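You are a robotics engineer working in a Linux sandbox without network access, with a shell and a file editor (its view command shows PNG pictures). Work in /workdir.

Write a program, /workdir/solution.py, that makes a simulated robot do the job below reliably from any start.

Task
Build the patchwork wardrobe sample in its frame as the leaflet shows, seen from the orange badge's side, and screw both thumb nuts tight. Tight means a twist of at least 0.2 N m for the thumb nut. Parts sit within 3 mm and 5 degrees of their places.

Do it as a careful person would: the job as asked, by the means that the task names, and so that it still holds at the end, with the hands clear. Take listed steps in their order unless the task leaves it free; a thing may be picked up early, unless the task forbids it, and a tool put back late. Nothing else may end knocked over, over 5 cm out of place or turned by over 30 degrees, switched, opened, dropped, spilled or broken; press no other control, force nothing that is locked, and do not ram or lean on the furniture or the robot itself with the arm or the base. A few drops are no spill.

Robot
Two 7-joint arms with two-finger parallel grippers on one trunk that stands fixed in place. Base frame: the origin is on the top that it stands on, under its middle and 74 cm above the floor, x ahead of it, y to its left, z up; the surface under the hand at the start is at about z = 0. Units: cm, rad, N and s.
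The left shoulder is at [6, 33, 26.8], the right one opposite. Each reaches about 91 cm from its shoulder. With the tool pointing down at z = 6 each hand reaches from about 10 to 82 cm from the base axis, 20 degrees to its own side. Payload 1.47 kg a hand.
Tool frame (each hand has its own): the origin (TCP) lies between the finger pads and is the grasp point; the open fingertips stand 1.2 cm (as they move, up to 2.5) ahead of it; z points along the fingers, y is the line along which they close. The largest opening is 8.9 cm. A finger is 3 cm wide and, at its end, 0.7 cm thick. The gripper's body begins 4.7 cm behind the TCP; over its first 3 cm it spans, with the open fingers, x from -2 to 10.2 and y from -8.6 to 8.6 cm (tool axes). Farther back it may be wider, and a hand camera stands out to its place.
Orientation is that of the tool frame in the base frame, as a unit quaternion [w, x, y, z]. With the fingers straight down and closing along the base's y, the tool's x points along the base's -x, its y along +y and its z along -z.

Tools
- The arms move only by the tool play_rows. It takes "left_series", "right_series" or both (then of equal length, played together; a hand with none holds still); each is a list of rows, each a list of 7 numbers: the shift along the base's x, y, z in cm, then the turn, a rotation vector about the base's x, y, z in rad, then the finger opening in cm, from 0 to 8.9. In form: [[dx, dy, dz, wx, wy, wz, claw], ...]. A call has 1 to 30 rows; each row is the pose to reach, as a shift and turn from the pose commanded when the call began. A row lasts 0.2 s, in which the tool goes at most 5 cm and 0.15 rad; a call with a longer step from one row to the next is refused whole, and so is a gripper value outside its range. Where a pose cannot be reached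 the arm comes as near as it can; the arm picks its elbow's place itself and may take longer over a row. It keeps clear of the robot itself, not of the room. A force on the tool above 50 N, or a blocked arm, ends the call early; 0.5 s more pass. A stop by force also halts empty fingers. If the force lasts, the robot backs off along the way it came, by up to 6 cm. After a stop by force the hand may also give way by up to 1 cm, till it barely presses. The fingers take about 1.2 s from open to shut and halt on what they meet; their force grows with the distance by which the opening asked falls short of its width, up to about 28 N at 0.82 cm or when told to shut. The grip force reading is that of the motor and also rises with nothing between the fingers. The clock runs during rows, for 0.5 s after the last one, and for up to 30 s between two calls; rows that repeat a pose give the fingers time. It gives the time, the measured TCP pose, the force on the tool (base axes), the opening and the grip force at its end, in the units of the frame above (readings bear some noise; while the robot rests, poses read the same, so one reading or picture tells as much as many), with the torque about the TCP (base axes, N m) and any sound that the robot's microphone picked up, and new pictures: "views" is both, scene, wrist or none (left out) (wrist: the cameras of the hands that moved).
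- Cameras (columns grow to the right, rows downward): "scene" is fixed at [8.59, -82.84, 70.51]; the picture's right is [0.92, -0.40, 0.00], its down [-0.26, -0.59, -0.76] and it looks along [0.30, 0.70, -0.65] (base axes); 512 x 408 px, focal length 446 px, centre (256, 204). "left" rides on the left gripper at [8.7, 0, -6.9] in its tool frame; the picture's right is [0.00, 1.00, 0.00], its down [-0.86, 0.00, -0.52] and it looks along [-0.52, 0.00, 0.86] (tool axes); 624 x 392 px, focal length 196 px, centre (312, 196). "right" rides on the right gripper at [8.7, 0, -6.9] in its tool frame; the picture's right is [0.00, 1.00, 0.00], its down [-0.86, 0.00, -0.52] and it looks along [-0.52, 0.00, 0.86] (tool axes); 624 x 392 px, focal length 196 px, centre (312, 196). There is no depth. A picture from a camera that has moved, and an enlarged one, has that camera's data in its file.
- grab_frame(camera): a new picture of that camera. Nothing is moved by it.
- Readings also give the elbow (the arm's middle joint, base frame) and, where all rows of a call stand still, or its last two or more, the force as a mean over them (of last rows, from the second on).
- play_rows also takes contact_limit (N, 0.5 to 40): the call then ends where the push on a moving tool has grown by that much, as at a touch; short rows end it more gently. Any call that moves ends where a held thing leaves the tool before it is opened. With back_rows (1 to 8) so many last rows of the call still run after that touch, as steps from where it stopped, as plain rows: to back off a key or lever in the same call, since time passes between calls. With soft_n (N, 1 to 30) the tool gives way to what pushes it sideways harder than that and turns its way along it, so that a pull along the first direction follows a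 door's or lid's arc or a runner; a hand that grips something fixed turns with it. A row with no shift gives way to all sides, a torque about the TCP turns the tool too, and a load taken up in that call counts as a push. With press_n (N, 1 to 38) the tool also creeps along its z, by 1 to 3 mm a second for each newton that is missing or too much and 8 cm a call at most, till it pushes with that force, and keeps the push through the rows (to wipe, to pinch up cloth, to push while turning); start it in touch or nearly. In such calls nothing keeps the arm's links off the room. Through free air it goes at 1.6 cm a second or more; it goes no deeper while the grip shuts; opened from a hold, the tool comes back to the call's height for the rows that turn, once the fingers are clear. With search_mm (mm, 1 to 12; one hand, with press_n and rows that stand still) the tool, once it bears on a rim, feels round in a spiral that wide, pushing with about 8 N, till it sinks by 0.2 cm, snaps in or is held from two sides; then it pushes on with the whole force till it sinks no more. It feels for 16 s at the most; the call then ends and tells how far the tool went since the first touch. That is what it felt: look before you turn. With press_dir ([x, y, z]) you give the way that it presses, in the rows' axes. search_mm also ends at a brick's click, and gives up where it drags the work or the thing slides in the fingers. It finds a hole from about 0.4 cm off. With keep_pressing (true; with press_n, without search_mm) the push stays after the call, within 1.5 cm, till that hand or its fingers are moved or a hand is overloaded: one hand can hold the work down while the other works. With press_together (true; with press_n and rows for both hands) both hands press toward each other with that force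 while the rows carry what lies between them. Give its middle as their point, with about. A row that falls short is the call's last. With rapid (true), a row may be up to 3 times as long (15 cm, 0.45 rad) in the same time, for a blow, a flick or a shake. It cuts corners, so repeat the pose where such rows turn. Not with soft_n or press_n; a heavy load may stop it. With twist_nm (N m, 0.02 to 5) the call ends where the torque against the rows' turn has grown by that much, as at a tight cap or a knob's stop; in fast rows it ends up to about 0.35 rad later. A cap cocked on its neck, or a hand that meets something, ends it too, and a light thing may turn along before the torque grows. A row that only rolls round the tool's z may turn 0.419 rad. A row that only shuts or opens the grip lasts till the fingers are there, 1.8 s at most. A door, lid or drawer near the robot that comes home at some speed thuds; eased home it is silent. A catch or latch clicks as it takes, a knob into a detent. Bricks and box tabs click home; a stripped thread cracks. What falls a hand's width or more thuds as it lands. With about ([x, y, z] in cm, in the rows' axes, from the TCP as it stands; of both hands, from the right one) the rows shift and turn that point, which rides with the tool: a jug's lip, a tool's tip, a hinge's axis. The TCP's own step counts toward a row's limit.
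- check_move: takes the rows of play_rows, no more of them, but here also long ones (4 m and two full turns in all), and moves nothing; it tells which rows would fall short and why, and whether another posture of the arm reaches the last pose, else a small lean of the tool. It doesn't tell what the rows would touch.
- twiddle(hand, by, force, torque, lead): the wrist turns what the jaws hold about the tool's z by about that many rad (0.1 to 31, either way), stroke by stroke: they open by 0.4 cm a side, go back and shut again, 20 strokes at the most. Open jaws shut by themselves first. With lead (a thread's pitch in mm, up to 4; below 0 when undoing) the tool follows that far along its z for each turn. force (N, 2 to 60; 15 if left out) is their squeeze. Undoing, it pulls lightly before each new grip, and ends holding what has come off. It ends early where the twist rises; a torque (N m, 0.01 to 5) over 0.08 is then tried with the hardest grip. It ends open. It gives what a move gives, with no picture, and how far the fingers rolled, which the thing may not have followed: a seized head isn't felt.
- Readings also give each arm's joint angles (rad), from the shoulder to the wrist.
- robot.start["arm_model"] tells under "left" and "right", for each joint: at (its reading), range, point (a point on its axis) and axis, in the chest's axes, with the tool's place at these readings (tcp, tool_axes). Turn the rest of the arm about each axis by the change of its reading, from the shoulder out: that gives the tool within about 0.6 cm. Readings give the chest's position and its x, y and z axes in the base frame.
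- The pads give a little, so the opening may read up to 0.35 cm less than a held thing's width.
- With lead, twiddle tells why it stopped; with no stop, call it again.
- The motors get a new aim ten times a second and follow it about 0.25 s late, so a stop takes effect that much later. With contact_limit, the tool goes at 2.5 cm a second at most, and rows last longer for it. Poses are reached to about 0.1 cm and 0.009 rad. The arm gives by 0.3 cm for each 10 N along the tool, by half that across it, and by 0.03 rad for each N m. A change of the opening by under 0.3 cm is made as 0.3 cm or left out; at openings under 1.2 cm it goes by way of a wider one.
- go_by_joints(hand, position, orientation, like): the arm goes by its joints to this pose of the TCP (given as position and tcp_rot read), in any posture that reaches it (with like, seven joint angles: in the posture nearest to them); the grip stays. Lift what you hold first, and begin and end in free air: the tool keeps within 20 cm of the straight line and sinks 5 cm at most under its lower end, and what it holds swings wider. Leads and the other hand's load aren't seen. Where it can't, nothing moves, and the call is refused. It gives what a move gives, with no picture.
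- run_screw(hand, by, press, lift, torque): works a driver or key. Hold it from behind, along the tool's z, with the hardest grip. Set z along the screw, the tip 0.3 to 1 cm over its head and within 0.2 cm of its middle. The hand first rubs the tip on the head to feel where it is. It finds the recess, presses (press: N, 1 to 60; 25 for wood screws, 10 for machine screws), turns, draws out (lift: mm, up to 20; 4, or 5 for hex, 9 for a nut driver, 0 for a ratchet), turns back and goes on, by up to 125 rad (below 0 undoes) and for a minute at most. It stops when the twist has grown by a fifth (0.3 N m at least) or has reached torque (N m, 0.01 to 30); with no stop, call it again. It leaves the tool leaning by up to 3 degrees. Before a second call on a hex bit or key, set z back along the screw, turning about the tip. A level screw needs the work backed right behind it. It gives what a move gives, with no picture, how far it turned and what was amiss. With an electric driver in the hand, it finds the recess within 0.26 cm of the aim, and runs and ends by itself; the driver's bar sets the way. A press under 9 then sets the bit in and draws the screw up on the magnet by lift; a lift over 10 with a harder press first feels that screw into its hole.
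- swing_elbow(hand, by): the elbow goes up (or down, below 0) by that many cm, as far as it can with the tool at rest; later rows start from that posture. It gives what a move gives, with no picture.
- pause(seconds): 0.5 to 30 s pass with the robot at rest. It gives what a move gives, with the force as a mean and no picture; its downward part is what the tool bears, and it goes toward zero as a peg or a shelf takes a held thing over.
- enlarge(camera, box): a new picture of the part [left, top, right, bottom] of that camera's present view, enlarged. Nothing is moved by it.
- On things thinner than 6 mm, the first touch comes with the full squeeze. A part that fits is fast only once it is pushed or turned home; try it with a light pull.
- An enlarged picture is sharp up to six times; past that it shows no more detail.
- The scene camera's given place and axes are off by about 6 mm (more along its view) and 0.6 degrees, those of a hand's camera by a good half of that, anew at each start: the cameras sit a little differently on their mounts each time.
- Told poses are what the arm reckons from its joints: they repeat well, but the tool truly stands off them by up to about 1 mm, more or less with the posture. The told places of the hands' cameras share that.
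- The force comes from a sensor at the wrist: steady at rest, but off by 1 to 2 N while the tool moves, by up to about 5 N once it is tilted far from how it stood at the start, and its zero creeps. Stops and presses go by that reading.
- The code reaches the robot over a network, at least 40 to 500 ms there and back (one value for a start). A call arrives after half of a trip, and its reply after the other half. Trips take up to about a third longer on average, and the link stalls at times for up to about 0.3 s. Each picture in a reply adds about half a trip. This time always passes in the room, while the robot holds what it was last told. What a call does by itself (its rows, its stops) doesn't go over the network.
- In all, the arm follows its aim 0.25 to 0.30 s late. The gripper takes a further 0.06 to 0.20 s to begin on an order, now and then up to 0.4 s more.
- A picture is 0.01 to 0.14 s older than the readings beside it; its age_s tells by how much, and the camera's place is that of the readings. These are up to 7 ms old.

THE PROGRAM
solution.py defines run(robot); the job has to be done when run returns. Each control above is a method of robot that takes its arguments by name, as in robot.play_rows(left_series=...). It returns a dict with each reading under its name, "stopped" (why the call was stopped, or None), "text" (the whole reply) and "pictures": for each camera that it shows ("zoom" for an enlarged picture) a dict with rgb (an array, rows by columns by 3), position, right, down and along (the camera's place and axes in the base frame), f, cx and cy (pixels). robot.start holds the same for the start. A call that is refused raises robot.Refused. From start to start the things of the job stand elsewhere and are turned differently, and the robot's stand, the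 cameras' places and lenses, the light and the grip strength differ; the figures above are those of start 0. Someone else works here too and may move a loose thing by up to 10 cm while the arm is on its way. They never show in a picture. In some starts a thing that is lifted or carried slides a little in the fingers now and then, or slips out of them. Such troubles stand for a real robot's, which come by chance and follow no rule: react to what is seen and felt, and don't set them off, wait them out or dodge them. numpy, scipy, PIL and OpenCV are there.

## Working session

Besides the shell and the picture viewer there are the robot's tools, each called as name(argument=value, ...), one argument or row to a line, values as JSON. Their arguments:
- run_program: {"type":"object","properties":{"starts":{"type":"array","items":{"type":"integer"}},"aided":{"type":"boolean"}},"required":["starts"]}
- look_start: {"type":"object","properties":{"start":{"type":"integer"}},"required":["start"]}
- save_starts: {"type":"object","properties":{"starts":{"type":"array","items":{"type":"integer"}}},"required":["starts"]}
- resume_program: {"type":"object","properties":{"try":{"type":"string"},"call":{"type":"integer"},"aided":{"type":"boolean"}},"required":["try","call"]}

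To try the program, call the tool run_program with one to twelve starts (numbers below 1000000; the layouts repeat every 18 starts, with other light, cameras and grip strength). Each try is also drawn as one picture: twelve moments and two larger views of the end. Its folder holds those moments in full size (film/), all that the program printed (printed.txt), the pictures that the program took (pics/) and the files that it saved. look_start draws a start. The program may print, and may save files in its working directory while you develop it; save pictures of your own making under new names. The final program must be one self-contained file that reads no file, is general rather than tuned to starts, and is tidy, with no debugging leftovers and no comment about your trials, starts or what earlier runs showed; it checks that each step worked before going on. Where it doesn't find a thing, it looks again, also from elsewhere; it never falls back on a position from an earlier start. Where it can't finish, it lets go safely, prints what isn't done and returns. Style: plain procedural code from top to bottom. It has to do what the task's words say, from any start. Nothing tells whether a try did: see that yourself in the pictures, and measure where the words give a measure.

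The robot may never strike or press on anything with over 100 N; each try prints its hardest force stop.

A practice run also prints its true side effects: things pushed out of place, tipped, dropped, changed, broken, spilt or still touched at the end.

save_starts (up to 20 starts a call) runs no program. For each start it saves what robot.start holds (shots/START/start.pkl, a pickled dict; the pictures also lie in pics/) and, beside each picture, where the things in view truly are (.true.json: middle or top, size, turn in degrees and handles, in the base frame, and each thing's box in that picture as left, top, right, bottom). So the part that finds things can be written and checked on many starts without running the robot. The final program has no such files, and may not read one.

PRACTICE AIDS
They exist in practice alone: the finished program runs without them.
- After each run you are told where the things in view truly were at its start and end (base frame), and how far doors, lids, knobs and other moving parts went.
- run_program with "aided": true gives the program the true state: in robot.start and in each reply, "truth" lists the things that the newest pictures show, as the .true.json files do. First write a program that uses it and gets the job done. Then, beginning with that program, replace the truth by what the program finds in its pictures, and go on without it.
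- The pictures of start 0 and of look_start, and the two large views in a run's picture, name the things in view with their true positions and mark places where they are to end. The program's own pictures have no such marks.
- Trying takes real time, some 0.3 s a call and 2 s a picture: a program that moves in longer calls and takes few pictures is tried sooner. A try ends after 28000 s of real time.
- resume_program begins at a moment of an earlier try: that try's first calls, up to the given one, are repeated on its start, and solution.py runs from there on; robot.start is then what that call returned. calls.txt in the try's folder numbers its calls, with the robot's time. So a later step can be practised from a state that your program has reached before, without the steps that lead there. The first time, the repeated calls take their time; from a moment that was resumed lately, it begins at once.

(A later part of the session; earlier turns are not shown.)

```bash
cd /workdir; cat src/a_head.py src/m_right.py
```

```text
"""Builds the patchwork wardrobe sample: stiles, panels and strips, top rail, thumb nuts.

Lengths are in cm and angles in rad. Everything is found with the hand cameras, whose
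mounts are first calibrated on the frame. A pose is a pair (position, axes). A hand's
"bearing" is the direction, seen from above, in which its camera stands out (the tool's x).
A part's own origin is the middle of its top face; the fingers close along its y.
The frame's x points away from the badge and its y to the left.
"""
from collections import Counter
from itertools import chain, islice, product

import cv2
import numpy as np
from scipy import fft, ndimage
from scipy.optimize import least_squares
from scipy.spatial.distance import cdist
from scipy.spatial.transform import Rotation

HANDS = ("right", "left")
OTHER = {"right": "left", "left": "right"}
SIDE = {"right": -1.0, "left": 1.0}
SHOULDER = {"right": np.array([6.0, -33.0, 26.8]), "left": np.array([6.0, 33.0, 26.8])}
CAMERA = np.array([8.7, 0.0, -6.9])
CAMERA_AXES = np.array([[0.0, -0.8563, -0.5165], [1.0, 0.0, 0.0], [0.0, -0.5165, 0.8563]])
WIDE_OPEN = 8.9
FELL_SHORT = "the arm fell short"
UP = np.array([0.0, 0.0, 1.0])
SIGNS = np.array(list(product((-1, 1), repeat=3)))
FACES = Rotation.create_group("O")    # the 24 ways to lay a box down

# The leaflet's steps, each a list of (kind, colour, bay or side), with the left one as 1 and the right one as -1.
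STRIPS = [("strip", "brass", 1), ("strip", "brass", 0), ("strip", "brass", -1)]
LEAFLET = [[("stile", "metal", 1), ("stile", "metal", -1)],
           [("tall", "dark", 1), ("medium", "red", 0), ("medium", "white", -1)], STRIPS,
           [("medium", "brown", 1), ("tall", "white", 0), ("low", "brown", -1)], STRIPS,
           [("low", "white", 1), ("low", "dark", 0), ("tall", "red", -1)],
           [("rail", "metal", 0)], [("nut", "black", 1), ("nut", "black", -1)]]
SIZE = {"strip": (11.0, 1.0, 1.2), "low": (11.0, 1.0, 2.8), "medium": (11.0, 1.0, 4.4), "tall": (11.0, 1.0, 6.8),
        "stile": (1.9, 2.0, 18.6), "rail": (38.0, 2.2, 1.3), "nut": (2.6, 2.6, 1.65)}
PANELS = ("low", "medium", "tall")
BARS = ("strip", *PANELS)
BEVEL = 0.04
BAY_PITCH = 11.92
PLATE_TOP = 1.6
SILL = 4.0          # height of the bottom rail, on which the panels stand
STILE_TOP = 20.4
POST_TOP = 20.5
STUD_TOP = 23.2
RACK_FLOOR = 0.6
RIB_TOP = 1.4       # height of the ribs between which the panels stand in a rack
SLOT_PITCH = 4.8
STAND_FLOOR = 0.8
EASEL_TOP = 27.5

robot = None
state = {}


class Trouble(Exception):
    """A step did not work."""


def check(condition, complaint):
    if not condition:
        raise Trouble(complaint)


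# ---------------------------------------------------------------- setting a fallen part upright again

LEANS = (0, 0.3, -0.3, 0.55, -0.55, -0.8, -1.0)    # about the tool's y; the camera limits them one way


def faces_up(part):
    """The turns of a part's axes that put z through a face that looks up."""
    return [face for face in FACES.as_matrix().round() if (part["pose"][1] @ face)[2, 2] > 0.5]


def grips_on_fallen(part, leans):
    """Grips over whichever faces of a part look up, at several places along them."""
    kind, grips = part["kind"], []
    for face in faces_up(part):
        length, width, _ = np.abs(SIZE[kind] @ face)
        offsets = (0, 2.3, -2.3, 3.8, -3.8) if length > 10 else (0,)
        grips += [grip_on(kind, offset, lean, 0, face, shallow)
                  for offset in offsets for lean in leans for shallow in (0, 0.3) if width < 7.5]
    return grips


def grips_on_knob(part):
    """Grips across a fallen nut's knob, whose middle comes just inside the pads, so that the hand can lean far."""
    grips = []
    for face, lean, aside in product(faces_up(part), (0, 0.25, -0.25, 0.5, -0.5), (0, 0.45, -0.45, 0.9, -0.9)):
        axes = face @ turn([0, lean, 0]) @ pointing_down(0)
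        pose = -0.575 * UP - axes @ [aside, 0, FINGERTIP - 0.4], axes
        if face[2, 1] == 0:
            grips.append(dict(grip_on("nut"), coming=pose, holding=pose, by_top=False, depth=2.0,
                              cost=0.3 * abs(aside)))
    return grips


def meetings(way, step):
    """How the other hand can take a part over by its top: its grip, and the part's pose in the air; the best first."""
    giver, taker, kind = way["hand"], OTHER[way["hand"]], step[0]
    giving, found = posed(hand_shape(way["opening"]), way["holding"]), []
    faces = [np.diag(signs) for signs in ([1, 1, 1], [-1, -1, 1], [1, -1, -1], [-1, 1, -1])]
    for face, offset in product(faces[:2], [0]) if kind == "stile" else product(faces, [1.2, -1.2, 2.3, -2.3]):
        grip = grip_on(kind, offset, face=face)
        one, other = way["holding"][1][:, 2], grip["holding"][1][:, 2]
        room = min(cdist(giving, posed(hand_shape(grip["opening"]), backed(grip["holding"], back))).min()
                   for back in (0, 3, 6))
        if abs(one @ other) > 0.6 or room < 1.2:
            continue
        across, down = ((one + s * other) / np.linalg.norm(one + s * other) for s in (-1, 1))
        for yaw, place in product((0, 0.4, -0.4), ([28, 0, 36], [36, 0, 38])):
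            side = heading(yaw - SIDE[giver] * np.pi / 2)
            axes = np.column_stack([side, -UP, np.cross(side, -UP)]) @ [across, down, np.cross(across, down)]
            pose = place - axes @ (way["holding"][0] + grip["holding"][0]) / 2, axes
            tools = (giver, compose(pose, way["holding"])), (taker, compose(pose, grip["holding"]))
            if all(in_reach(hand, *tool) for hand, tool in tools):
                cost = sum(strain(hand, tool) + 0.1 * wrist_roll(hand, *tool) ** 2 for hand, tool in tools)
                taken = dict(grip_on(kind, offset), hand=taker, part=way["part"], step=step)
                found.append((cost + 2 / min(room, 3) + grip["cost"], grip, taken, pose))
    return [option[1:] for option in sorted(found, key=lambda option: option[0])]


def stile_seats(way):
    """The free sockets that a hand can bring a stile to, each with its step."""
    return [(step, seat) for step in next_steps() for seat in seats(way["hand"], step)
            if all(in_reach(way["hand"], *pose) for pose in before_seat(way, seat))]


def plan_hand_over(step, part):
    """A plan to take a lying part as it lies and to pass it to the other hand, or None."""
    grips = [grip for grip in grips_on_fallen(part, LEANS[:3]) if step[0] != "nut" and not grip["by_top"]]
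    for way in ways_to_take(part, grips)[:30]:
        options = meetings(way, step)
        if options and (step[0] != "stile" or stile_seats(options[0][1])) and can_take(way):
            return dict(way, step=step, then=hand_over)
    return None


def hand_over(plan):
    """Holds the part up for the other hand, which takes it by its top and brings it on."""
    giver, taker, kind = plan["hand"], OTHER[plan["hand"]], plan["step"][0]
    relax(taker)
    for grip, taken, pose in meetings(plan, plan["step"]):
        take = compose(pose, grip["holding"])
        if can_carry(tool_for(pose)):
            carry(tool_for(pose))
            if can_follow(taker, route(taker, state["aim"][taker], backed(take, HOVER), 33.0) + [take]):
                break
    else:
        raise Trouble("the hands cannot meet")
    state["claw"][taker] = grip["opening"] + 0.6
    travel(taker, backed(take, HOVER))
    check_grip()
    pictures = zoom_pictures(taker, corners_of(kind, pose, 1.5))
    tip = backed(measured(giver), 0.5 - fingertip(plan["width"]))
    sags = [compose(compose(tip, (0 * UP, turn([0, sag, 0]))), compose(inverse(tip), pose))
            for sag in (0, 0.1, -0.1, 0.2, -0.2)]
    fits = [fit_pose(pictures, kind, guess, 0.5, 0.04) for guess in sags]
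    seen, share = max(fits, key=lambda fit: fit[1])
    print("! OVER", kind, ((seen[0] - pose[0]) @ pose[1]).round(2), turn_vector(pose[1].T @ seen[1]).round(2), np.round([f[1] for f in fits], 2))  # DEV
    check(share > 0.4, f"the {kind} is not seen clearly in the other hand")
    take = compose(seen, grip["holding"])
    move(taker, *backed(take, 1.5 + GRIP_DEPTH[kind]))
    stopped = move(taker, *take, step=0.4, rest=1, contact_limit=6.0) or set_claw(taker, 0.0)
    print("  over", stopped, state["reply"][taker + "_wrist_force"], state["reply"][giver + "_wrist_force"], finger_gap(taker))  # DEV
    if stopped or abs(finger_gap(taker) - grip["width"]) > 0.4:
        set_claw(taker, grip["opening"] + 0.6)
        move(taker, *backed(take, HOVER))
        raise Trouble(f"the {taker} hand did not get hold of the {kind}")
    let_go(HOVER)
    state["held"] = dict(taken, pose=inverse(taken["holding"]))
    park(giver)
    if kind == "stile":
        for step, seat in stile_seats(taken):
            if can_carry(*before_seat(taken, seat)):
                return set_in(dict(taken, step=step, seat=seat))
        raise Trouble("the stile cannot be brought to a socket")
    return put_down(taken)


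def laid_axes(way, lean=0.0):
    """The held part's axes when the tool leans by that much."""
    return turn([0, lean, 0]) @ pointing_down(0) @ way["holding"][1].T


def tipping_cost(way, lean):
    """A price for letting a nut go with the tool at this lean: low if it is near upright and near the table."""
    axes = laid_axes(way, lean)
    fingers = posed(hand_shape(way["opening"]), way["holding"]) @ axes[2]
    return 0.3 * max((part_shape("nut") @ axes[2]).min() + 0.3 - fingers.min(), 0) - axes[2, 2]


def lay_down(plan):
    """Lays the held part on a handy spot; a nut is tipped as far toward upright as the hand can lean."""
    if plan["part"]["kind"] == "nut":
        leans = sorted(LEANS, key=lambda lean: tipping_cost(plan, lean))
    else:
        leans = [max(LEANS, key=lambda lean: np.abs(laid_axes(plan, lean)[2]).max())]
    poses = (pose for lean in leans for pose in islice(free_poses(plan["part"], laid_axes(plan, lean)), 150))
    pose = lower_onto_table(poses)
    state["lost"] = plan["part"], pose[0]


def plan_lay_down(step, part):
    """A plan to take a fallen part in any way and to lay it on a handy spot, or None."""
    if step[0] == "nut":
        ways = ways_to_take(part, grips_on_knob(part))
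        ways.sort(key=lambda way: way["cost"] + 8 * min(tipping_cost(way, lean) for lean in LEANS))
    else:
        ways = ways_to_take(part, grips_on_fallen(part, LEANS[:5]))
    return next((dict(way, step=step, then=lay_down) for way in ways if can_take(way)), None)


def pulls_on(part):
    """The best drags, as (price, shift, overshoot, parts shoved); cheap ones end at an open, handy place.

    Loose parts in the way are shoved on by the overshoot, from which the part comes back to lie clear of them.
    What lies down between a rack's ribs can only go along them.
    """
    points, pulls = posed(part_shape(part["kind"]), part["pose"]), []
    landed = points - points[:, 2].min() * UP
    loose = [other for other in state["parts"] if other is not part and other["rest"] in ("table", "fallen")]
    fixed = obstacles(part, *loose)
    wedged = min(clearance(points, fixed), 0)
    along_ribs = [rack[1] + back for rack in state["racks"] if clearance(points, [rack]) < -0.4 for back in (0, np.pi)]
    for length, angle, further in product((3.0, 5.0, 8.0), along_ribs or np.arange(16) * np.pi / 8, (0.0, 3.0)):
        pull, overshoot = length * heading(angle), further * heading(angle)
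        swept = np.concatenate([points + share * (pull + overshoot) for share in np.linspace(0.1, 1, 10)])
        shoved = [other for other in loose
                  if clearance(swept * [1, 1, 0], [box_round(other["kind"], other["pose"])]) < 0.1]
        if bool(shoved) == bool(further):
            middle = points.mean(0) + pull
            awkward = min(abs(polar(hand, middle)[0] - 42) for hand in HANDS) + 2 * max(18 - middle[0], 0)
            gaps = [further * abs(np.sin(angle - box_round(other["kind"], other["pose"])[1])) for other in shoved]
            room = min(clearance(landed + pull, obstacles(part, *shoved)), 3, *gaps)
            room += 0.5 * open_table(landed + pull).clip(0, 3).mean()
            jam = max(wedged - clearance(swept, fixed) - 0.1, 0)
            pulls.append((6 * jam + 0.1 * awkward + 0.2 * length * len(shoved) - room, pull, overshoot, shoved))
    return sorted(pulls, key=lambda pull: pull[0])[:5]


def presses_on(part):
    """Ways to bear on a part's upper face, as (price, opening, pose): with shut fingers, or with one near its edge."""
    size, (position, axes), box = np.array(SIZE[part["kind"]]), part["pose"], box_round(part["kind"], part["pose"])
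    face = max(FACES.as_matrix(), key=lambda face: (axes @ face)[2, 2])
    manners = [(0 * UP, 0.0)] + [(0.4 * heading(angle), 0.0) for angle in np.arange(4) * np.pi / 2]
    manners += [(lean * heading(0), 0.7) for lean in (-0.62, -0.5, 0.5, 0.62)]
    shifts = [(0, 0)] + [shift for share in (0.3, -0.3, 0.43, -0.43) for shift in ((share, 0), (0, share))]
    for shift, bearing, (lean, opening) in product(shifts, box[1] + np.arange(8) * np.pi / 4, manners):
        spot = position + axes @ ((face @ [*shift, 0.5] - UP / 2) * size)
        tool = pointing_down(bearing) @ turn(lean)
        lowest = tool @ (np.sign(-tool[2].round(3)) * [1.5, -opening / 2 if opening else 0.7, 0])
        if spot[2] < 12 and not (opening and clearance((spot - 2 * lowest)[None], [box]) < 0.2):
            price = 2 * np.linalg.norm(lean) + 12 * np.sum(np.square(shift)) + opening
            yield price, opening, backed((spot - lowest, tool), FINGERTIP)


def drag_out(parts):
    """Presses on one of these parts, which the fingers cannot get round, and draws it toward open table."""
    options = []
    for part in parts:
        boxes, pulls = obstacles(part), pulls_on(part)
        for hand, (cost, opening, pose) in product(HANDS, presses_on(part)):
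            cost += cost_to_reach(hand, pose, opening, boxes) / 2 + cost_of_failures(hand, pose)
            for price, pull, overshoot, shoved in pulls if cost < np.inf else []:
                price += cost_to_reach(hand, shifted(pose, pull + overshoot), opening, obstacles(part, *shoved)) / 2
                options.append((cost + price, part, hand, opening, pose, pull, overshoot, shoved))
    for cost, part, hand, opening, pose, pull, overshoot, shoved in sorted(options, key=lambda option: option[0])[:150]:
        park(OTHER[hand])
        there = route(hand, state["aim"][hand], backed(pose, HOVER), 33.0)
        if cost < np.inf and can_follow(hand, there + [pose, shifted(pose, pull + overshoot)]):
            break
    else:
        raise Trouble(f"the {parts[0]['kind']} lies out of the fingers' reach")
    print("! DRAG", part["kind"], hand, opening, pose[0].round(1), pull.round(1), round(cost, 1), [p["kind"] for p in shoved])  # DEV
    state["claw"][hand], state["lost"], part["failed grips"] = opening, (part, pose[0] + pull), 0
    state["failed"].append((hand, pose))
    travel(hand, backed(pose, HOVER))
    before = corners_of(part["kind"], part["pose"])
    measure_part(hand, part, 0)
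    pose = shifted(pose, (corners_of(part["kind"], part["pose"]) - before).mean(0))
    stopped = move(hand, *backed(pose, 2.0), contact_limit=6.0)
    check(not stopped, f"the hand met something on its way to the {part['kind']}")
    descend(hand, pose, 3.0, 0.6)
    for other in shoved:
        forget(other)
        state["surveyed"] = False
    for shift in (pull + overshoot, -overshoot) if shoved else (pull,):
        move(hand, state["aim"][hand][0] + shift, step=0.4, press_n=7.0, press_dir=[0.0, 0.0, -1.0], contact_limit=20.0)
        print("!  pulled", measured(hand)[0], state["reply"][hand + "_wrist_force"], state["reply"]["stopped"])  # DEV
    move(hand, *backed(measured(hand), HOVER))
```

```bash
cd /workdir; cat src/w_run.py src/h_handle.py
```

```text
# ---------------------------------------------------------------- the job

MOST_TRIES = 25    # of things done in a row without a further part going in


def get_ready():
    """Notes the start, and brings both hands up with their wrists away from their stops."""
    start = robot.start
    state.update({"reply": start, "held": None, "lost": None, "surveys": 0, "surveyed": False, "done": [], "seated": [],
                  "failed": [], "missed": [], "trying": None, "tries": 0, "far edge": 99.0, "racks": [],
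                  "parts": [], "empty stands": [], "frame": {}, "aim": {}, "claw": {}, "mount": {}, "lens": {}})
    for hand in HANDS:
        state["aim"][hand], state["claw"][hand], state["mount"][hand] = measured(hand), WIDE_OPEN, np.zeros(6)
        state["lens"][hand] = {key: start["pictures"][hand][key] for key in ("f", "cx", "cy")}
    for hand in HANDS:
        move(hand, np.r_[state["aim"][hand][0][:2], 38.0], eased_wrist(hand, 0.4))


def steps_left():
    left = [step for steps in LEAFLET for step in steps]
    for step in state["done"]:
        left.remove(step)
    return left


def missing_parts():
    """Kind and colour of the parts that are still to go in and whose places are not known."""
    known = Counter((part["kind"], part["colour"]) for part in state["parts"])
    return list((Counter(step[:2] for step in steps_left()) - known).elements())


def next_steps():
    """What is left to do of the leaflet's first unfinished step."""
    done = len(state["done"])
    for steps in LEAFLET:
        if done < len(steps):
            return [step for step in steps if step not in state["done"][len(state["done"]) - done:]]
        done -= len(steps)
    return []


def survey():
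    """Looks over the table, each time from other places, for the frame and the missing parts."""
    shift = 0.12 * (state["surveys"] % 3)
    state["surveys"] += 1
    pictures = look_round(shift)
    badge = find_badge(pictures)
    check(badge or len(state["frame"]) == 2, "the badge was not found")
    if badge and (len(state["frame"]) < 2 or np.linalg.norm(in_frame("right", [-3, 0, 0])[0][:2] - badge[:2]) > 2):
        for hand in HANDS[::-1]:
            calibrate(hand, badge, pictures)
    map_table(pictures)
    state["parts"] += find_parts(pictures, missing_parts())
    find_racks()
    missing = missing_parts()
    print("SURVEY missing", missing, [(p["kind"], round(float(p.get("score", 0)), 2)) for p in state["parts"][-3:]])  # DEV
    if "first pictures" not in state:
        state["first pictures"], state["first shift"] = pictures, shift
        state["first parts"] = [(part["kind"], part["colour"], part["pose"]) for part in state["parts"]]
    elif missing:
        state["lost"] = dict(kind=missing[0][0], colour=missing[0][1]), state["frame"]["right"][0]
    state["surveyed"] = True


def find_lost():
    part, near = state["lost"]
    forget(part)
    if not search(part, near):
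        print(f"The {part['kind']} was not found again.")
    state["lost"] = None


def make_plan(steps):
    """The simplest plan that brings a part of these steps nearer to its seat, or None."""
    plan = plan_direct(steps)
    for planner, step in product((plan_detour, plan_hand_over, plan_lay_down), steps):
        for part in parts_for(step):
            if plan is None and (planner is plan_detour or part["rest"] == "fallen"):
                plan = planner(step, part)
    return plan


def do_one(steps):
    """Brings one part of these steps into the frame, or at least into a handier place."""
    for hand in HANDS:
        relax(hand)
    plan = make_plan(steps)
    if plan is None:
        parts = [part for step in steps for part in parts_for(step) if part["rest"] != "stand"]
        check(parts, "no part for the next step is at hand")
        drag_out(parts)
        return
    print("!" * (plan["part"]["rest"] == "fallen") + "PLAN", plan["step"], plan["hand"], plan["part"]["pose"][0].round(1), round(plan["cost"], 1), plan["then"].__name__, state["reply"]["time"])  # DEV
    state["trying"] = plan["hand"], pick_pose(plan)
    if aim_at(plan):
        pick_up(plan)
        plan["then"](plan)


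def draw_back():
    """After a mishap: lifts the hands, with what they hold, clear of the grooves, then away from the other arm."""
    held = state["held"]
    hang = SIZE[held["part"]["kind"]][2] if held and held["part"]["kind"] in BARS else 0
    for hand in HANDS:
        position = state["aim"][hand][0]
        if holding(hand) and state["lost"]:
            state["lost"] = held["part"], position
        move(hand, np.r_[position[:2], max(min(28.5 + hang, highest(polar(hand, position)[0])), position[2])])
        position = state["aim"][hand][0]
        if polar(OTHER[hand], position)[0] < 30 or np.hypot(*position[:2]) < 20:
            move(hand, position + [8, 8 * SIDE[hand], 0])


def set_aside():
    """Frees the hand after a mishap: a stile goes into an empty stand, anything else onto the table."""
    def find_stand():
        carry(tool_for(shifted(stand, 8 * UP)))
        measure_held([state["aim"][held["hand"]]])
        return stand

    held = state["held"]
    park(OTHER[held["hand"]])
    if not holds_part():
        let_go(0)
    elif not held["by_top"]:
        lay_down(held)
    elif held["part"]["kind"] != "stile":
        put_down(held)
    else:
        stands = [(number, compose(pose, (0 * UP, turn(turned * UP))))
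                  for number, pose in enumerate(state["empty stands"]) for turned in (0, np.pi)]
        stands = [(number, pose) for number, pose in stands if in_reach(held["hand"], *tool_for(pose))
                  and can_carry(tool_for(shifted(pose, 8 * UP)), tool_for(pose))]
        check(stands, "no empty stand is in reach")
        number, stand = stands[-1]
        feel_in(find_stand, 3.5, 0.15)
        let_go(HOVER)
        state["parts"].append(dict(held["part"], pose=state["empty stands"].pop(number), rest="stand"))
        state["lost"] = None


def carry_on():
    """Does the next thing that is due."""
    if state["held"]:
        set_aside()
    elif state["lost"]:
        find_lost()
    elif not state["surveyed"]:
        survey()
    else:
        do_one(next_steps())


def let_down():
    """Lowers the held part until it bears on whatever is under it, and lets go."""
    hand = state["held"]["hand"]
    position, axes = state["aim"][hand]
    descend(hand, (np.r_[position[:2], FINGERTIP], axes), 4.0)
    let_go(HOVER)


def look_over():
    """Checks from the front that each panel shows the leaflet's colour in its place."""
    frame = in_frame("right", [0, 0, 0])
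    front, pictures = -frame[1][:, 0], close_pictures(posed(cube([-11, 0, 12], [24, 38, 20]), frame))
    for (kind, colour, _), (_, seat) in zip(state["done"], state["seated"]):
        if kind in PANELS:
            points = posed(lattice([np.linspace(-3, 3, 7), [0], [0.9 - SIZE[kind][2]]]), seat) + 0.5 * front
            side = face_colour(pictures, [(points, front)], 50)
            seen = min(SIDE_COLOURS, key=lambda name: np.linalg.norm((side - SIDE_COLOURS[name]) / SIDE_SPREAD))
            print("LOOK", kind, colour, seen, side.round(2))  # DEV
            check(seen == colour, f"the {kind} {colour} panel is not seen where the leaflet has it")


def works(action, *arguments):
    """Tries an action and tells whether it went through."""
    try:
        action(*arguments)
    except (Trouble, robot.Refused, ValueError, cv2.error) as trouble:
        if isinstance(trouble, ValueError) and not isinstance(trouble, robot.Refused): print("Trace", traceback.format_exc()[-1000:])  # DEV
        print("Mishap:", trouble)
        return False
    return True


def run(the_robot):
    global robot
    robot = the_robot
    get_ready()
    while next_steps() and state["tries"] < MOST_TRIES + 3 * bool(state["held"]):
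        state["trying"], state["tries"] = None, state["tries"] + 1
        if not works(carry_on):
            state["surveyed"] &= bool(state["lost"] or state["held"])
            state["failed"] += [state["trying"]] * bool(state["trying"])
            works(draw_back)
    if state["held"]:
        works(let_down)
    built = not next_steps() and works(look_over)
    for hand in HANDS:
        works(park, hand)
    left = [f"{colour} {kind} ({('middle', 'left', 'right')[side]})" for kind, colour, side in steps_left()]
    if built:
        print("Done: the wardrobe is built and both nuts are tight.")
    else:
        print("Not done:", ", ".join(left) or "all parts are in, but the last look did not bear out their colours")
# ---------------------------------------------------------------- picking up and putting down

def measure_part(hand, part, turned):
    """Sets a part's pose by what the hovering hand sees of it; tells whether it shows where it should."""
    def outline(figures, picture):
        return placed(shape, figures[:3], figures[3])

    kind, shape, (position, axes) = part["kind"], part_top(part["kind"]), part["pose"]
    length, width, height = SIZE[kind]
    if part["rest"] == "fallen":
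        pictures = zoom_pictures(hand, corners_of(kind, part["pose"], 1.0))
        pose, share = fit_pose(pictures, kind, part["pose"], [0.3, 0.3, 0.05], 0.02)
        print("PART fallen", kind, (pose[0] - position).round(2), turn_vector(pose[1] @ axes.T).round(2), round(share, 2))  # DEV
        if share > 0.45:
            part["pose"] = pose
        return share > 0.3
    box = cube([0, 0, -height / 2 * (kind in BARS)], [min(length, 15) + 2, width + 2, height * (kind in BARS)])
    pictures = zoom_pictures(hand, posed(box, part["pose"]))
    if kind == "stile":
        guesses = [(STAND_FLOOR + height, "stand", quarter) for quarter in (0, np.pi / 2)]
    else:
        guesses = [(top, rest, 0) for _, top, rest in resting_ways(kind)]
    angle = np.arctan2(axes[1, 0], axes[0, 0]) + turned
    fits = [(*fit_outline(pictures, outline, [*position[:2], top, angle + quarter], [1, 1, 0.05, 0.1],
                          [(leeway, 0.25), *FINE], kind == "nut"), top, rest)
            for (top, rest, quarter), leeway in product(guesses, (0.8, 0.3))]
    figures, share, top, rest = max(fits, key=lambda fit: fit[1] + 0.25 * (fit[3] == part["rest"]))
    print("PART", kind, (figures - [*position, angle]).round(2), np.round([f[1] for f in fits], 2), rest)  # DEV
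    if share > 0.6:
        part.update(pose=(np.r_[figures[:2], top], turn((figures[3] - turned) * UP)), rest=rest)
    return share > (0.45 if np.linalg.norm(figures[:2] - position[:2]) < 0.15 else 0.6)


def aim_at(plan):
    """Comes down over the plan's part, measuring it on the way; tells whether the plan still fits.

    From close by, a fallen part may be hidden by what it lies against.
    """
    hand, part, before = plan["hand"], plan["part"], pick_pose(plan)
    state["claw"][hand] = plan["opening"]
    travel(hand, backed(before, HOVER))
    for gap, may_be_hidden in ((2.0, False), (1.0, part["rest"] == "fallen")):
        if not (measure_part(hand, part, plan["turned"]) or may_be_hidden):
            state["lost"] = part, before[0]
            state["missed"].append((part["kind"], part["pose"]))
            raise Trouble(f"the {part['kind']} is not where it was seen")
        if np.linalg.norm(turn_vector(pick_pose(plan)[1] @ before[1].T)) > 0.3:
            return False
        stopped = move(hand, *backed(pick_pose(plan), gap + plan["depth"]), contact_limit=8.0)
        check(not stopped, f"the hand met something on its way to the {part['kind']}")
    return True


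def holds_part():
    held = state["held"]
    return abs(finger_gap(held["hand"]) - held["width"]) < 0.4


def check_grip():
    check(holds_part(), f"the {state['held']['part']['kind']} is not in the fingers")


def forget(part):
    state["parts"] = [other for other in state["parts"] if other is not part]


def pick_up(plan):
    """Takes the part and lifts it; notes how it should sit in the hand."""
    hand, part, kind, pick = plan["hand"], plan["part"], plan["part"]["kind"], pick_pose(plan)
    part["failed grips"] = part.get("failed grips", 0) + 1
    check(descend(hand, pick, 6.0)[0] < 0.3, f"the fingers did not get down to the {kind}")
    set_claw(hand, 0.0)
    state["held"], state["lost"] = dict(plan, pose=inverse(plan["holding"])), (part, pick[0])
    print("  gap", finger_gap(hand), plan["width"])  # DEV
    if finger_gap(hand) < 0.4:
        state["missed"].append((kind, part["pose"]))
    check_grip()
    forget(part)
    part["failed grips"] = 0
    if kind in ("strip", "stile"):
        other_width = sum(sorted(SIZE[kind])[:2]) - plan["width"]
        if abs(finger_gap(hand) - other_width) < 0.4 * abs(plan["width"] - other_width):
            quarter = turn(np.pi / 2 * np.eye(3)[np.argmax(SIZE[kind])])
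            state["parts"].append(noted(part, with_axes(kind, part["pose"], part["pose"][1] @ quarter)))
            state["lost"] = None
            let_go(HOVER)
            raise Trouble(f"the {kind} lies on another side than it seemed")
    if part["rest"] == "stand":
        state["empty stands"].append(part["pose"])
    lifted = shifted(pick, 3.5 * UP)
    stopped = play(hand, straight([state["aim"][hand], lifted], 0.9) + straight([lifted, backed(pick, HOVER)], 2.5))
    check(not stopped, f"the {kind} did not come up: {stopped}")


def descend(hand, pose, limit, beyond=0.0):
    """Feels its way down to a pose, slowly at the end; gives how far above it the tool stopped, and if by a touch."""
    near = shifted(pose, 0.5 * UP)
    poses = straight([state["aim"][hand], near], 0.5, 0.03) + straight([near, shifted(pose, -beyond * UP)], 0.13)
    stopped = play(hand, poses + poses[-1:], contact_limit=limit)
    print("  down", round(measured(hand)[0][2] - pose[0][2], 2), (measured(hand)[0] - pose[0])[:2].round(2), state["reply"][hand + "_wrist_force"], stopped and stopped[:70])  # DEV
    return measured(hand)[0][2] - pose[0][2], bool(stopped)


def pictures_of_held(poses):
    """Enlarged pictures of the held part, with the tool in each of the poses."""
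    held, pictures = state["held"], []
    hand, kind = held["hand"], held["part"]["kind"]
    length, width, height = SIZE[kind]
    boxes = [cube([0, 0, -height / 2 - 0.3], [min(length, 14) + 1, width + 1, height + 2])]
    if kind == "stile":
        boxes = [cube([0, 0, -0.8], [3, 3, 4.6]), cube([0, 0, -16], [3.5, 3, 10])]
    for pose in poses:
        stopped = move(hand, *pose) if np.linalg.norm(pose[0] - state["aim"][hand][0]) > 0.3 else None
        check(not stopped, f"the {kind} was stopped on its way: {stopped}")
        check_grip()
        pictures += [dict(picture, tool=measured(hand)) for box in boxes
                     for picture in zoom_pictures(hand, posed(box, compose(measured(hand), held["pose"])))]
    return pictures


def measure_held(poses):
    """Finds how the part sits between the fingers, where it may have slid or tipped; tells if it shows clearly."""
    def sitting(figures):
        return compose((figures[:3] + tip, turn(figures[3:])), shifted(held["pose"], -tip))

    def outline(figures, picture):
        return posed(shape, compose(picture["tool"], sitting(figures)))

    def fit(slide, pitch, leeway):
        return fit_outline(pictures, outline, [0, 0, slide, 0, pitch, 0],
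                           [0.4, 0.15, 0.06 * leeway, 0.008, 0.01 * leeway, 0.008], [(0.4, 0.25), *FINE], kind == "nut")

    held, tip = state["held"], 2.0 * UP
    kind, pictures = held["part"]["kind"], pictures_of_held(poses)
    shape = part_in_hand(kind)
    figures, share = fit(0, 0, 1)
    first = share  # DEV
    if share < 0.9:
        depth, tilt = FINGERTIP - held["pose"][0][2], 0.035 if kind == "stile" else 0.11
        fits = [fit(slide, step * tilt, 5) for slide in np.arange(depth - GRIP_DEPTH[kind], depth - 0.2, 0.45)
                for step in range(-3, 4)]
        figures, share = max([(figures, share + 0.1), *fits], key=lambda found: found[1])
    print("HELD", kind, figures.round(3), round(first, 2), round(share, 2))  # DEV
    if share > 0.7:
        held["pose"] = sitting(figures)
    return share > 0.7


def tool_for(pose):
    """The tool's pose that brings the held part to this pose."""
    return compose(pose, inverse(state["held"]["pose"]))


def carry(pose):
    """Takes the held part high over everything, until the tool is in this pose."""
    travel(state["held"]["hand"], pose, carrying_height(state["held"]))
    check_grip()


def can_carry(*poses):
    hand = state["held"]["hand"]
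    return can_follow(hand, route(hand, state["aim"][hand], poses[0], carrying_height(state["held"])) + list(poses))


def let_go(rise):
    """Opens the fingers and draws them back."""
    held, state["held"] = state["held"], None
    set_claw(held["hand"], held["opening"])
    move(held["hand"], *backed(state["aim"][held["hand"]], rise))


def lower_onto_table(poses):
    """Sets the held part down in the first of the poses that the hand gets to; gives that pose.

    A part that has tipped in the fingers touches early, and is levelled by a firmer push.
    """
    held = state["held"]
    pose = next((pose for pose in islice(places_to_put(held, poses), 200)
                 if can_carry(tool_for(shifted(pose, HOVER * UP)), tool_for(pose))), None)
    check(pose, f"there is no room to put the {held['part']['kind']} down")
    state["trying"] = held["hand"], tool_for(pose)
    carry(tool_for(shifted(pose, HOVER * UP)))
    if held["by_top"] and abs(held["holding"][1][0, 2]) < 0.1:
        measure_held([state["aim"][held["hand"]]])
    move(held["hand"], *tool_for(shifted(pose, 4 * UP)), contact_limit=6.0)
    left, _ = descend(held["hand"], tool_for(pose), 4.0, 0.3)
    if 0.5 < left < 4.5:
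        left, _ = descend(held["hand"], tool_for(pose), 14.0)
    check(left < 1.0, "the way down to the table is blocked")
    check_grip()
    let_go(HOVER)
    return pose


def put_down(plan):
    """Stands the held part upright on a handy spot."""
    pose = lower_onto_table(chain(handy_poses(plan["part"], plan["step"]), free_poses(plan["part"], np.eye(3))))
    state["parts"].append(dict(plan["part"], pose=pose, rest="table"))
    state["lost"] = None
```

```bash
cd /workdir; cat src/k_lost.py
```

```text
# ---------------------------------------------------------------- finding a part that fell or was moved

VOXEL = 0.4
SWARM = 20000


def covered_by(picture, things):
    """Which pixels the boxes of these parts, each given as (kind, pose), cover."""
    mask = np.zeros(picture["rgb"].shape[:2], np.float32)
    for kind, pose in things:
        corners = corners_of(kind, pose, 0.25)
        if view_of(picture, corners)[1].any():
            cv2.fillConvexPoly(mask, cv2.convexHull(np.int32(project(picture, corners))), 1)
    return mask


def likeness(colours, name):
    """From 1 down to 0.1: how well colours, taken against the table's, suit any face of a part of this colour."""
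    def distance(usual, spread):
        off = colours @ np.float32([[1, 0, 0], [-1, 1, 1], [0, -1, 0]]) - usual
        off[..., 2] = np.maximum(2 * (off[..., 2] - 0.3), -off[..., 2] - 0.6).clip(0)
        return np.linalg.norm(off / spread, axis=-1)

    own, from_wood = distance(*COLOURS[name]), distance(*COLOURS["brown"])
    return np.clip(1.6 - 0.4 * own - 0.8 * np.maximum(own - from_wood, 0), 0.1, 1)


def new_in(picture, old, colour, blanked):
    """How surely each pixel shows something of this colour that the old picture, with some parts blanked, does not."""
    corners = np.float32([[100, 100], [500, 100], [500, 300], [100, 300]])
    before = project(old, np.array([on_plane(picture, pixel, 1.0) for pixel in corners]))
    warp = cv2.getPerspectiveTransform(np.float32(before - 0.5), corners - 0.5)
    then = cv2.warpPerspective(old["rgb"], warp, old["rgb"].shape[1::-1], borderMode=cv2.BORDER_REPLICATE)
    then, now = (cv2.GaussianBlur(logarithms(rgb), (0, 0), 0.8) - state["table"][picture["hand"]]
                 for rgb in (then, picture["rgb"]))
    then[covered_by(picture, blanked) > 0] = 0
    mix = np.float32([[1, -1, 0], [0, 1, -1], [0, 0.35, 0]]).T
    change = np.min([np.linalg.norm((now - np.roll(then, (x, y), (0, 1))) @ mix, axis=2)
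                     for x in (-1, 0, 1) for y in (-1, 0, 1)], axis=0)
    return np.float32(np.clip(17 * change - 0.6, 0, 1) * ~looks_bare(now) * likeness(now, colour))


def newly_filled(pictures, part, corner, counts):
    """For a block of space, the share of the views in which each cell lies in line with something new."""
    cells = np.float32(corner + VOXEL * np.indices(counts).reshape(3, counts[0], -1).transpose(1, 2, 0))
    total, weights = np.zeros(cells.shape[:2]), np.full(cells.shape[:2], 0.2)
    alike, explained = [], list(state["seated"])
    explained += [(other["kind"], other["pose"]) for other in state["parts"] if other["colour"] == part["colour"]]
    for kind, colour, pose in state["first parts"]:
        if all(np.linalg.norm(pose[0] - other["pose"][0]) > 1 for other in state["parts"]):
            (alike if (kind, colour) == (part["kind"], part["colour"]) else explained).append((kind, pose))
    for picture, old in zip(pictures, state["first pictures"]):
        pixels, weight = view_of(picture, cells)
        if weight.max() > 0.1:
            weight *= 1 - sample(covered_by(picture, explained), pixels)[..., 0]
            total += weight * sample(new_in(picture, old, part["colour"], alike), pixels)[..., 0]
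            weights += weight
    return (total / weights).reshape(counts)


def resting_turns(chance, count):
    """Turns, by chance, in which a box lies about level on any of its faces."""
    return (Rotation.from_rotvec(chance.normal(size=(count, 3)) * [0.22, 0.22, 0])
            * Rotation.from_rotvec(chance.uniform(-np.pi, np.pi, (count, 1)) * UP)
            * FACES[chance.integers(len(FACES), size=count)])


def fittest(middles, scores, count, district):
    """Which are the best so many, with no more than a fifth of them from one district."""
    order = np.argsort(-scores)
    place = (middles[order, :2] // district) @ [1, 1000]
    by_place, rank = np.argsort(place, kind="stable"), np.zeros(len(order))
    rank[by_place] = np.arange(len(order)) - np.searchsorted(place[by_place], place[by_place])
    return order[rank < count / 5][:count]


def climb(kind, rate, middles, turns, steps, district):
    """Improves a swarm of boxes by chance steps, dropping the worst; gives their middles, turns and scores."""
    size, chance, scores = np.array(SIZE[kind]), np.random.default_rng(0), rate(middles, turns)
    lever = (np.roll(size, 1) + np.roll(size, 2)) / 2
    for step in steps:
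        best = fittest(middles, scores, int(400 + 4000 * step ** 2), district)
        middles, turns, scores = middles[best], turns[best], scores[best]
        moved = middles + 0.6 * step * chance.normal(size=middles.shape)
        turned = turns * Rotation.from_rotvec(step * chance.normal(size=middles.shape) / lever)
        tried = rate(moved, turned)
        better = tried > scores
        middles[better], scores = moved[better], np.maximum(tried, scores)
        turns = Rotation.from_quat(np.where(better[:, None], turned.as_quat(), turns.as_quat()))
    return middles, turns, scores


def distinct_poses(kind, middles, turns, scores):
    """The unlike poses in a swarm, each with its score, the best first."""
    found = []
    for i in np.argsort(-scores):
        pose = compose((middles[i], turns[i].as_matrix()), (SIZE[kind][2] / 2 * UP, np.eye(3)))
        if len(found) < 120 and all(unlike(kind, pose, other) > 0.6 for _, other in found):
            found.append((scores[i], pose))
    return found


def likely_poses(kind, filled, corner):
    """The poses in which a part's box best covers the newly filled space, each with a score."""
    def rate(middles, turns):
        cells = (middles[:, None] + points @ turns.as_matrix().transpose(0, 2, 1) - corner) / VOXEL
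        lowest = middles[:, 2] - np.abs(turns.as_matrix()[:, 2]) @ size / 2
        floating = (np.abs(lowest) + np.maximum(lowest - 2, 0)).clip(0, 6)
        return ndimage.map_coordinates(filled, cells.transpose(2, 0, 1), order=1) @ weights - 0.04 * floating

    size, chance = np.array(SIZE[kind]), np.random.default_rng(0)
    inside = lattice(np.linspace(0.2 - s / 2, s / 2 - 0.2, min(int(s / 1.5) + 2, 9)) for s in size)
    outside = np.concatenate([inside[inside[:, i] * s == inside[:, i].max()] + s * 1.2 * np.eye(3)[i]
                              for i in range(3) for s in (-1, 1)])
    points = np.concatenate([inside, outside])
    weights = np.r_[np.full(len(inside), 1 / len(inside)), np.full(len(outside), -0.5 / len(outside))]
    odds = ndimage.gaussian_filter(filled, 1.0).ravel() ** 5 + 1e-12
    cells = np.unravel_index(chance.choice(len(odds), SWARM, p=odds / odds.sum()), filled.shape)
    middles, turns = corner + VOXEL * np.transpose(cells), resting_turns(chance, SWARM)
    return distinct_poses(kind, *climb(kind, rate, middles, turns, np.geomspace(0.8, 0.05, 80), 12.0))


def edge_maps(picture, colour, blur):
    """Blurred maps of a picture: two for its edges' doubled direction, their density, and the colour's likeness."""
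    colours = cv2.GaussianBlur(logarithms(picture["rgb"]), (0, 0), 1.0)
    colours -= state["table"][picture["hand"]]
    doubled = ((cv2.Scharr(colours, -1, 1, 0) + 1j * cv2.Scharr(colours, -1, 0, 1)) ** 2).sum(2)
    doubled *= 0.9 * blur / (cv2.dilate(np.abs(doubled), np.ones((5, 5))) + 1.0)
    maps = np.dstack([doubled.real, doubled.imag, np.abs(doubled), likeness(colours, colour) * ~looks_bare(colours)])
    maps = cv2.GaussianBlur(np.float32(maps), (0, 0), blur)
    maps[..., :3] /= np.maximum(maps[..., 2:3], 1)
    return maps


def outlined_poses(pictures, part, middle):
    """The poses near a place in which a part's box has edges round it, and its colour and no edges within."""
    def rate(middles, turns):
        axes, score = turns.as_matrix(), 0
        spots = middles[:, None] + points @ axes.transpose(0, 2, 1)
        for picture, field in zip(pictures, fields):
            one, other, within = np.split(project(picture, spots), [len(ends), 2 * len(ends)], axis=1)
            shown = (((picture["position"] - middles)[:, None] @ axes) * sides > size / 2).any(2)
            wanted = -np.exp(2j * np.angle((other - one) @ [1, 1j]))
            edges = ((sample(field, (one + other) / 2)[..., :2] @ [1, -1j]) * wanted).real * in_view(picture, one)
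            score += (edges * shown).sum(1) / shown.sum(1)
            score += sample(field, within)[..., 2:].mean(1) @ [-0.5 * (len(inside) > 3), 0.5]
        lowest = middles[:, 2] - np.abs(axes[:, 2]) @ size / 2
        return score / len(pictures) - 0.1 * np.abs(lowest - lowest.clip(0, 1.7))

    kind, size, chance = part["kind"], np.array(SIZE[part["kind"]]), np.random.default_rng(0)
    sides = [side for side in lattice([(-1, 0, 1)] * 3) if np.count_nonzero(side) == 2]
    lines = [strokes([(side + s * (side == 0)) * size / 2 for s in (-1, 1)], size.max() / 4.9) for side in sides]
    ends, sides = np.concatenate(lines), np.repeat(sides, [len(line) for line in lines], axis=0)
    inside = lattice(np.linspace(-0.3 * s, 0.3 * s, 3) if s > 2.5 else [0] for s in size)
    points = np.concatenate([ends[:, 0], ends[:, 1], inside])
    middles, turns = middle + 2.5 * chance.normal(size=(SWARM, 3)), resting_turns(chance, SWARM)
    middles[:, 2] = np.abs(turns.as_matrix()[:, 2]) @ size / 2 + chance.uniform(0, 1.7, SWARM)
    for blur, first, last in ((0.45, 0.9, 0.35), (0.22, 0.35, 0.15), (0.1, 0.15, 0.04)):
        fields = [edge_maps(view, part["colour"], blur * view["f"] / np.linalg.norm(view["position"] - middle))
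                  for view in pictures]
        middles, turns, scores = climb(kind, rate, middles, turns, np.geomspace(first, last, 26), 2.0)
    return [pose for _, pose in distinct_poses(kind, middles, turns, scores)[:3]]


def unlike(kind, pose, other):
    """How far a part's corners in one pose lie from the nearest of those in another."""
    return np.linalg.norm(corners_of(kind, pose)[:, None] - corners_of(kind, other), axis=2).min(1).max()


def fit_pose(pictures, kind, pose, shift, tilt):
    """Fits a part's whole pose, known to about this shift and tilt, to pictures; also gives how well it fits."""
    def moved(figures):
        return middle + figures[:3] + turn(figures[3:]) @ (pose[0] - middle), turn(figures[3:]) @ pose[1]

    middle = corners_of(kind, pose).mean(0)
    views = [dict(view, shape=part_seen_from(kind, (view["position"] - pose[0]) @ pose[1])) for view in pictures]
    spread = np.r_[shift * np.ones(3), tilt * np.ones(3)]
    figures, share = fit_outline(views, lambda figures, view: posed(view["shape"], moved(figures)), np.zeros(6), spread,
                                 [(np.max(shift), 0.3), (0.2, 0.2), *FINE])
    return moved(figures), share


def turned_ways(kind, pose):
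    """The poses that fill about the same space as this one, but show otherwise."""
    size, found = np.array(SIZE[kind]), {}
    for face in FACES.as_matrix().round():
        if np.abs(np.abs(face @ size) - size).max() < 1.0:
            ends = face[:, 2] * (kind in ("stile", "nut"))
            found[(*np.abs(face @ size), *ends)] = with_axes(kind, pose, pose[1] @ face)
    return list(found.values())


def levelled(kind, pose):
    """The nearest pose, with the same middle, in which one of the part's faces is level."""
    upward = max((*pose[1].T, *-pose[1].T), key=lambda axis: axis[2])
    return with_axes(kind, pose, turn(shortest_turn(upward, UP)) @ pose[1])


def lying_flat(kind, pose):
    """The nearest poses in which a part rests with a face on the table, or on what stands there under its middle."""
    pose = levelled(kind, pose)
    corners, floors = corners_of(kind, pose), [STAND_FLOOR * (kind == "stile" and pose[1][2, 2] > 0.5)]
    under = corners.mean(0)[None] * [1, 1, 0]
    floors += [RACK_FLOOR, RIB_TOP] * int(clearance(under, state["racks"]) < 0)
    floors += [PLATE_TOP] * int(clearance(under, [frame_box(4.5, 20.0)]) < 0)
    return [shifted(pose, (floor - corners[:, 2].min()) * UP) for floor in floors]


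def inner_points(kind, pose):
    corners = posed(0.6 * cube(0 * UP, SIZE[kind]) - SIZE[kind][2] / 2 * UP, pose)
    return np.linspace(corners, corners[::-1], 5).reshape(-1, 3)


def is_sunk(kind, pose):
    """Whether a part in this pose would be inside the frame's base or a rack, whose ribs show much like a panel."""
    inner = inner_points(kind, pose)
    return (clearance(inner, [frame_box(4.5, 20.0, PLATE_TOP), frame_box(1.2, 19.0, SILL)]) < -0.2
            or clearance(inner.mean(0)[None] + 0.4 * (kind not in PANELS) * UP, state["racks"]) < -0.1)


def best_fit(pictures, kind, guesses):
    """The pose near any of the guesses that suits the pictures best, and how well; lying flat is the likelier."""
    ways = [way for pose in guesses for way in turned_ways(kind, pose)]
    flat = [fit_pose(pictures, kind, pose, [0.7, 0.7, 0.03], [0.003, 0.003, 0.15])
            for way in ways for pose in lying_flat(kind, way)]
    free = [fit_pose(pictures, kind, way, 0.5, 0.15) for way in ways]
    free += [fit_pose(pictures, kind, levelled(kind, way), 0.6, 0.05) for way in ways]
    free += [fit_pose(pictures, kind, shifted(pose, rise * UP), 0.4, 0.08) for rise in (-0.4, 0, 0.4)
             for pose, _ in sorted(free, key=lambda fit: -fit[1])[:3]]
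    return max(flat + [(pose, share - 0.08) for pose, share in free], key=lambda fit: fit[1] - is_sunk(kind, fit[0]))


def close_pictures(corners):
    """Enlarged pictures of a place from several sides from which nothing hides it."""
    middle, pictures, boxes = corners.mean(0), [], obstacles()
    for hand in sorted(HANDS, key=lambda hand: abs(polar(hand, middle)[0] - 42)):
        if len(pictures) < 3:
            park(OTHER[hand])
            relax(hand)
            for roll in (-2.1, -0.7, 0.7, 2.1):
                pose = viewpoint(hand, middle, polar(hand, middle)[1] + roll, 41.0)
                sight = np.linspace(middle, posed(CAMERA, pose), 60)[6:]
                if (in_reach(hand, *pose) and polar(OTHER[hand], pose[0])[0] > 27 and clearance(sight, boxes) > -0.1
                        and can_follow(hand, route(hand, state["aim"][hand], pose, 33.0))):
                    travel(hand, pose)
                    pictures += zoom_pictures(hand, corners)
    return pictures


def noted(part, pose):
    """The part's record for a pose in which it was found."""
    kind, height = part["kind"], SIZE[part["kind"]][2]
    if kind not in ("stile", "nut") and pose[1][2, 2] < 0:
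        pose = compose(pose, (-height * UP, turn([np.pi, 0, 0])))
    rest, floor = ("stand", STAND_FLOOR) if kind == "stile" else ("table", 0.0)
    if pose[1][2, 2] < np.cos(0.08) or abs(pose[0][2] - height - floor) > 0.2:
        return dict(part, pose=pose, rest="fallen")
    return dict(part, pose=(pose[0], turn(shortest_turn(pose[1][:, 2], UP)) @ pose[1]), rest=rest)


def doubt_about(part, pose, pictures):
    """What speaks against a place for the part: things that are there, another colour, an earlier miss."""
    kind, inner = part["kind"], inner_points(part["kind"], pose)
    others = state["seated"] + [(other["kind"], other["pose"]) for other in state["parts"]]
    if (is_sunk(kind, pose) or in_robot(inner.mean(0))
            or any(unlike(kind, pose, other) < 0.8 for name, other in others if name == kind)):
        return 1.0
    within = [(np.abs(posed(inner, inverse(other)) + SIZE[name][2] / 2 * UP) < np.divide(SIZE[name], 2)).all(1).mean()
              for name, other in others]
    colours = [seen_from_above(view, inner[None])[0][0] - state["table"][view["hand"]] for view in pictures]
    alike = np.mean(sorted(likeness(colour, part["colour"]).mean() for colour in colours)[-2:])
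    misses = sum(unlike(kind, pose, other) < 2 for name, other in state["missed"] if name == kind)
    print("  like", round(alike, 2), misses)  # DEV
    off_colour = max((0.65 if kind == "nut" else 0.9) - alike, 0)
    return min(max(within, default=0), 0.3) + 1.2 * off_colour + 0.1 * min(misses, 2)


def places_to_look(part, near, pictures):
    """Groups of poses to try for a lost part: near where it was lost, where it stood, and then farther off."""
    kind, tried = part["kind"], []
    stood = state["empty stands"] if kind == "stile" else [part["pose"]] if "pose" in part else []
    matches = find_parts(pictures, [(kind, part["colour"])] * 3, 0.08)
    upright = [match["pose"] for match in matches[:1] if match["score"] > 0.2]
    faint = [[match["pose"]] for match in matches[len(upright):]]
    upright += [pose for pose in stood if all(unlike(kind, pose, other) > 1 for other in upright)]
    for half in (26.0, 50.0):
        corner = np.r_[near[:2] - half, 0]
        filled = newly_filled(pictures, part, corner, (int(2 * half / VOXEL),) * 2 + (int(24 / VOXEL),))
        guesses, groups = [pose for score, pose in likely_poses(kind, filled, corner) if score > 0.25], []
        for pose in guesses:
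            if len(groups) < 4 and all(unlike(kind, pose, other) > 4 for other in tried):
                tried.append(pose)
                groups.append([other for other in guesses if unlike(kind, other, pose) < 3][:6])
        yield from groups[:1] + [[pose] for pose in upright] + groups[1:]
        upright = []
    yield from faint


def look_closely(part, guesses):
    """The part's pose near these guesses, and how sure it is."""
    kind, corners = part["kind"], corners_of(part["kind"], guesses[0], 2.0)
    views = close_pictures(corners)
    if not views:
        return None, 0
    outlined = [] if kind == "nut" else outlined_poses(views, part, corners.mean(0))
    pose, share = best_fit(views, kind, guesses + outlined)
    print("! SEARCH", kind, corners_of(kind, pose).mean(0).round(1), pose[1][2].round(2), round(share, 2), round(doubt_about(part, pose, views), 2))  # DEV
    return pose, share - doubt_about(part, pose, views)


def search(part, near):
    """Looks over the table for a lost part, and closely at the likely places; tells whether it was found."""
    pictures = look_round(state["first shift"])
    map_table(pictures)
    pose, sureness = None, 0.45
    for number, guesses in enumerate(places_to_look(part, near, pictures)):
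        pose, sureness = max((pose, sureness), look_closely(part, guesses), key=lambda found: found[1])
        if sureness > (0.7 if part["kind"] in BARS and number < 2 else 0.6):
            break
    if pose:
        state["parts"].append(noted(part, pose))
        state["empty stands"] = [stand for stand in state["empty stands"] if np.linalg.norm(stand[0] - pose[0]) > 2]
    return bool(pose)
```

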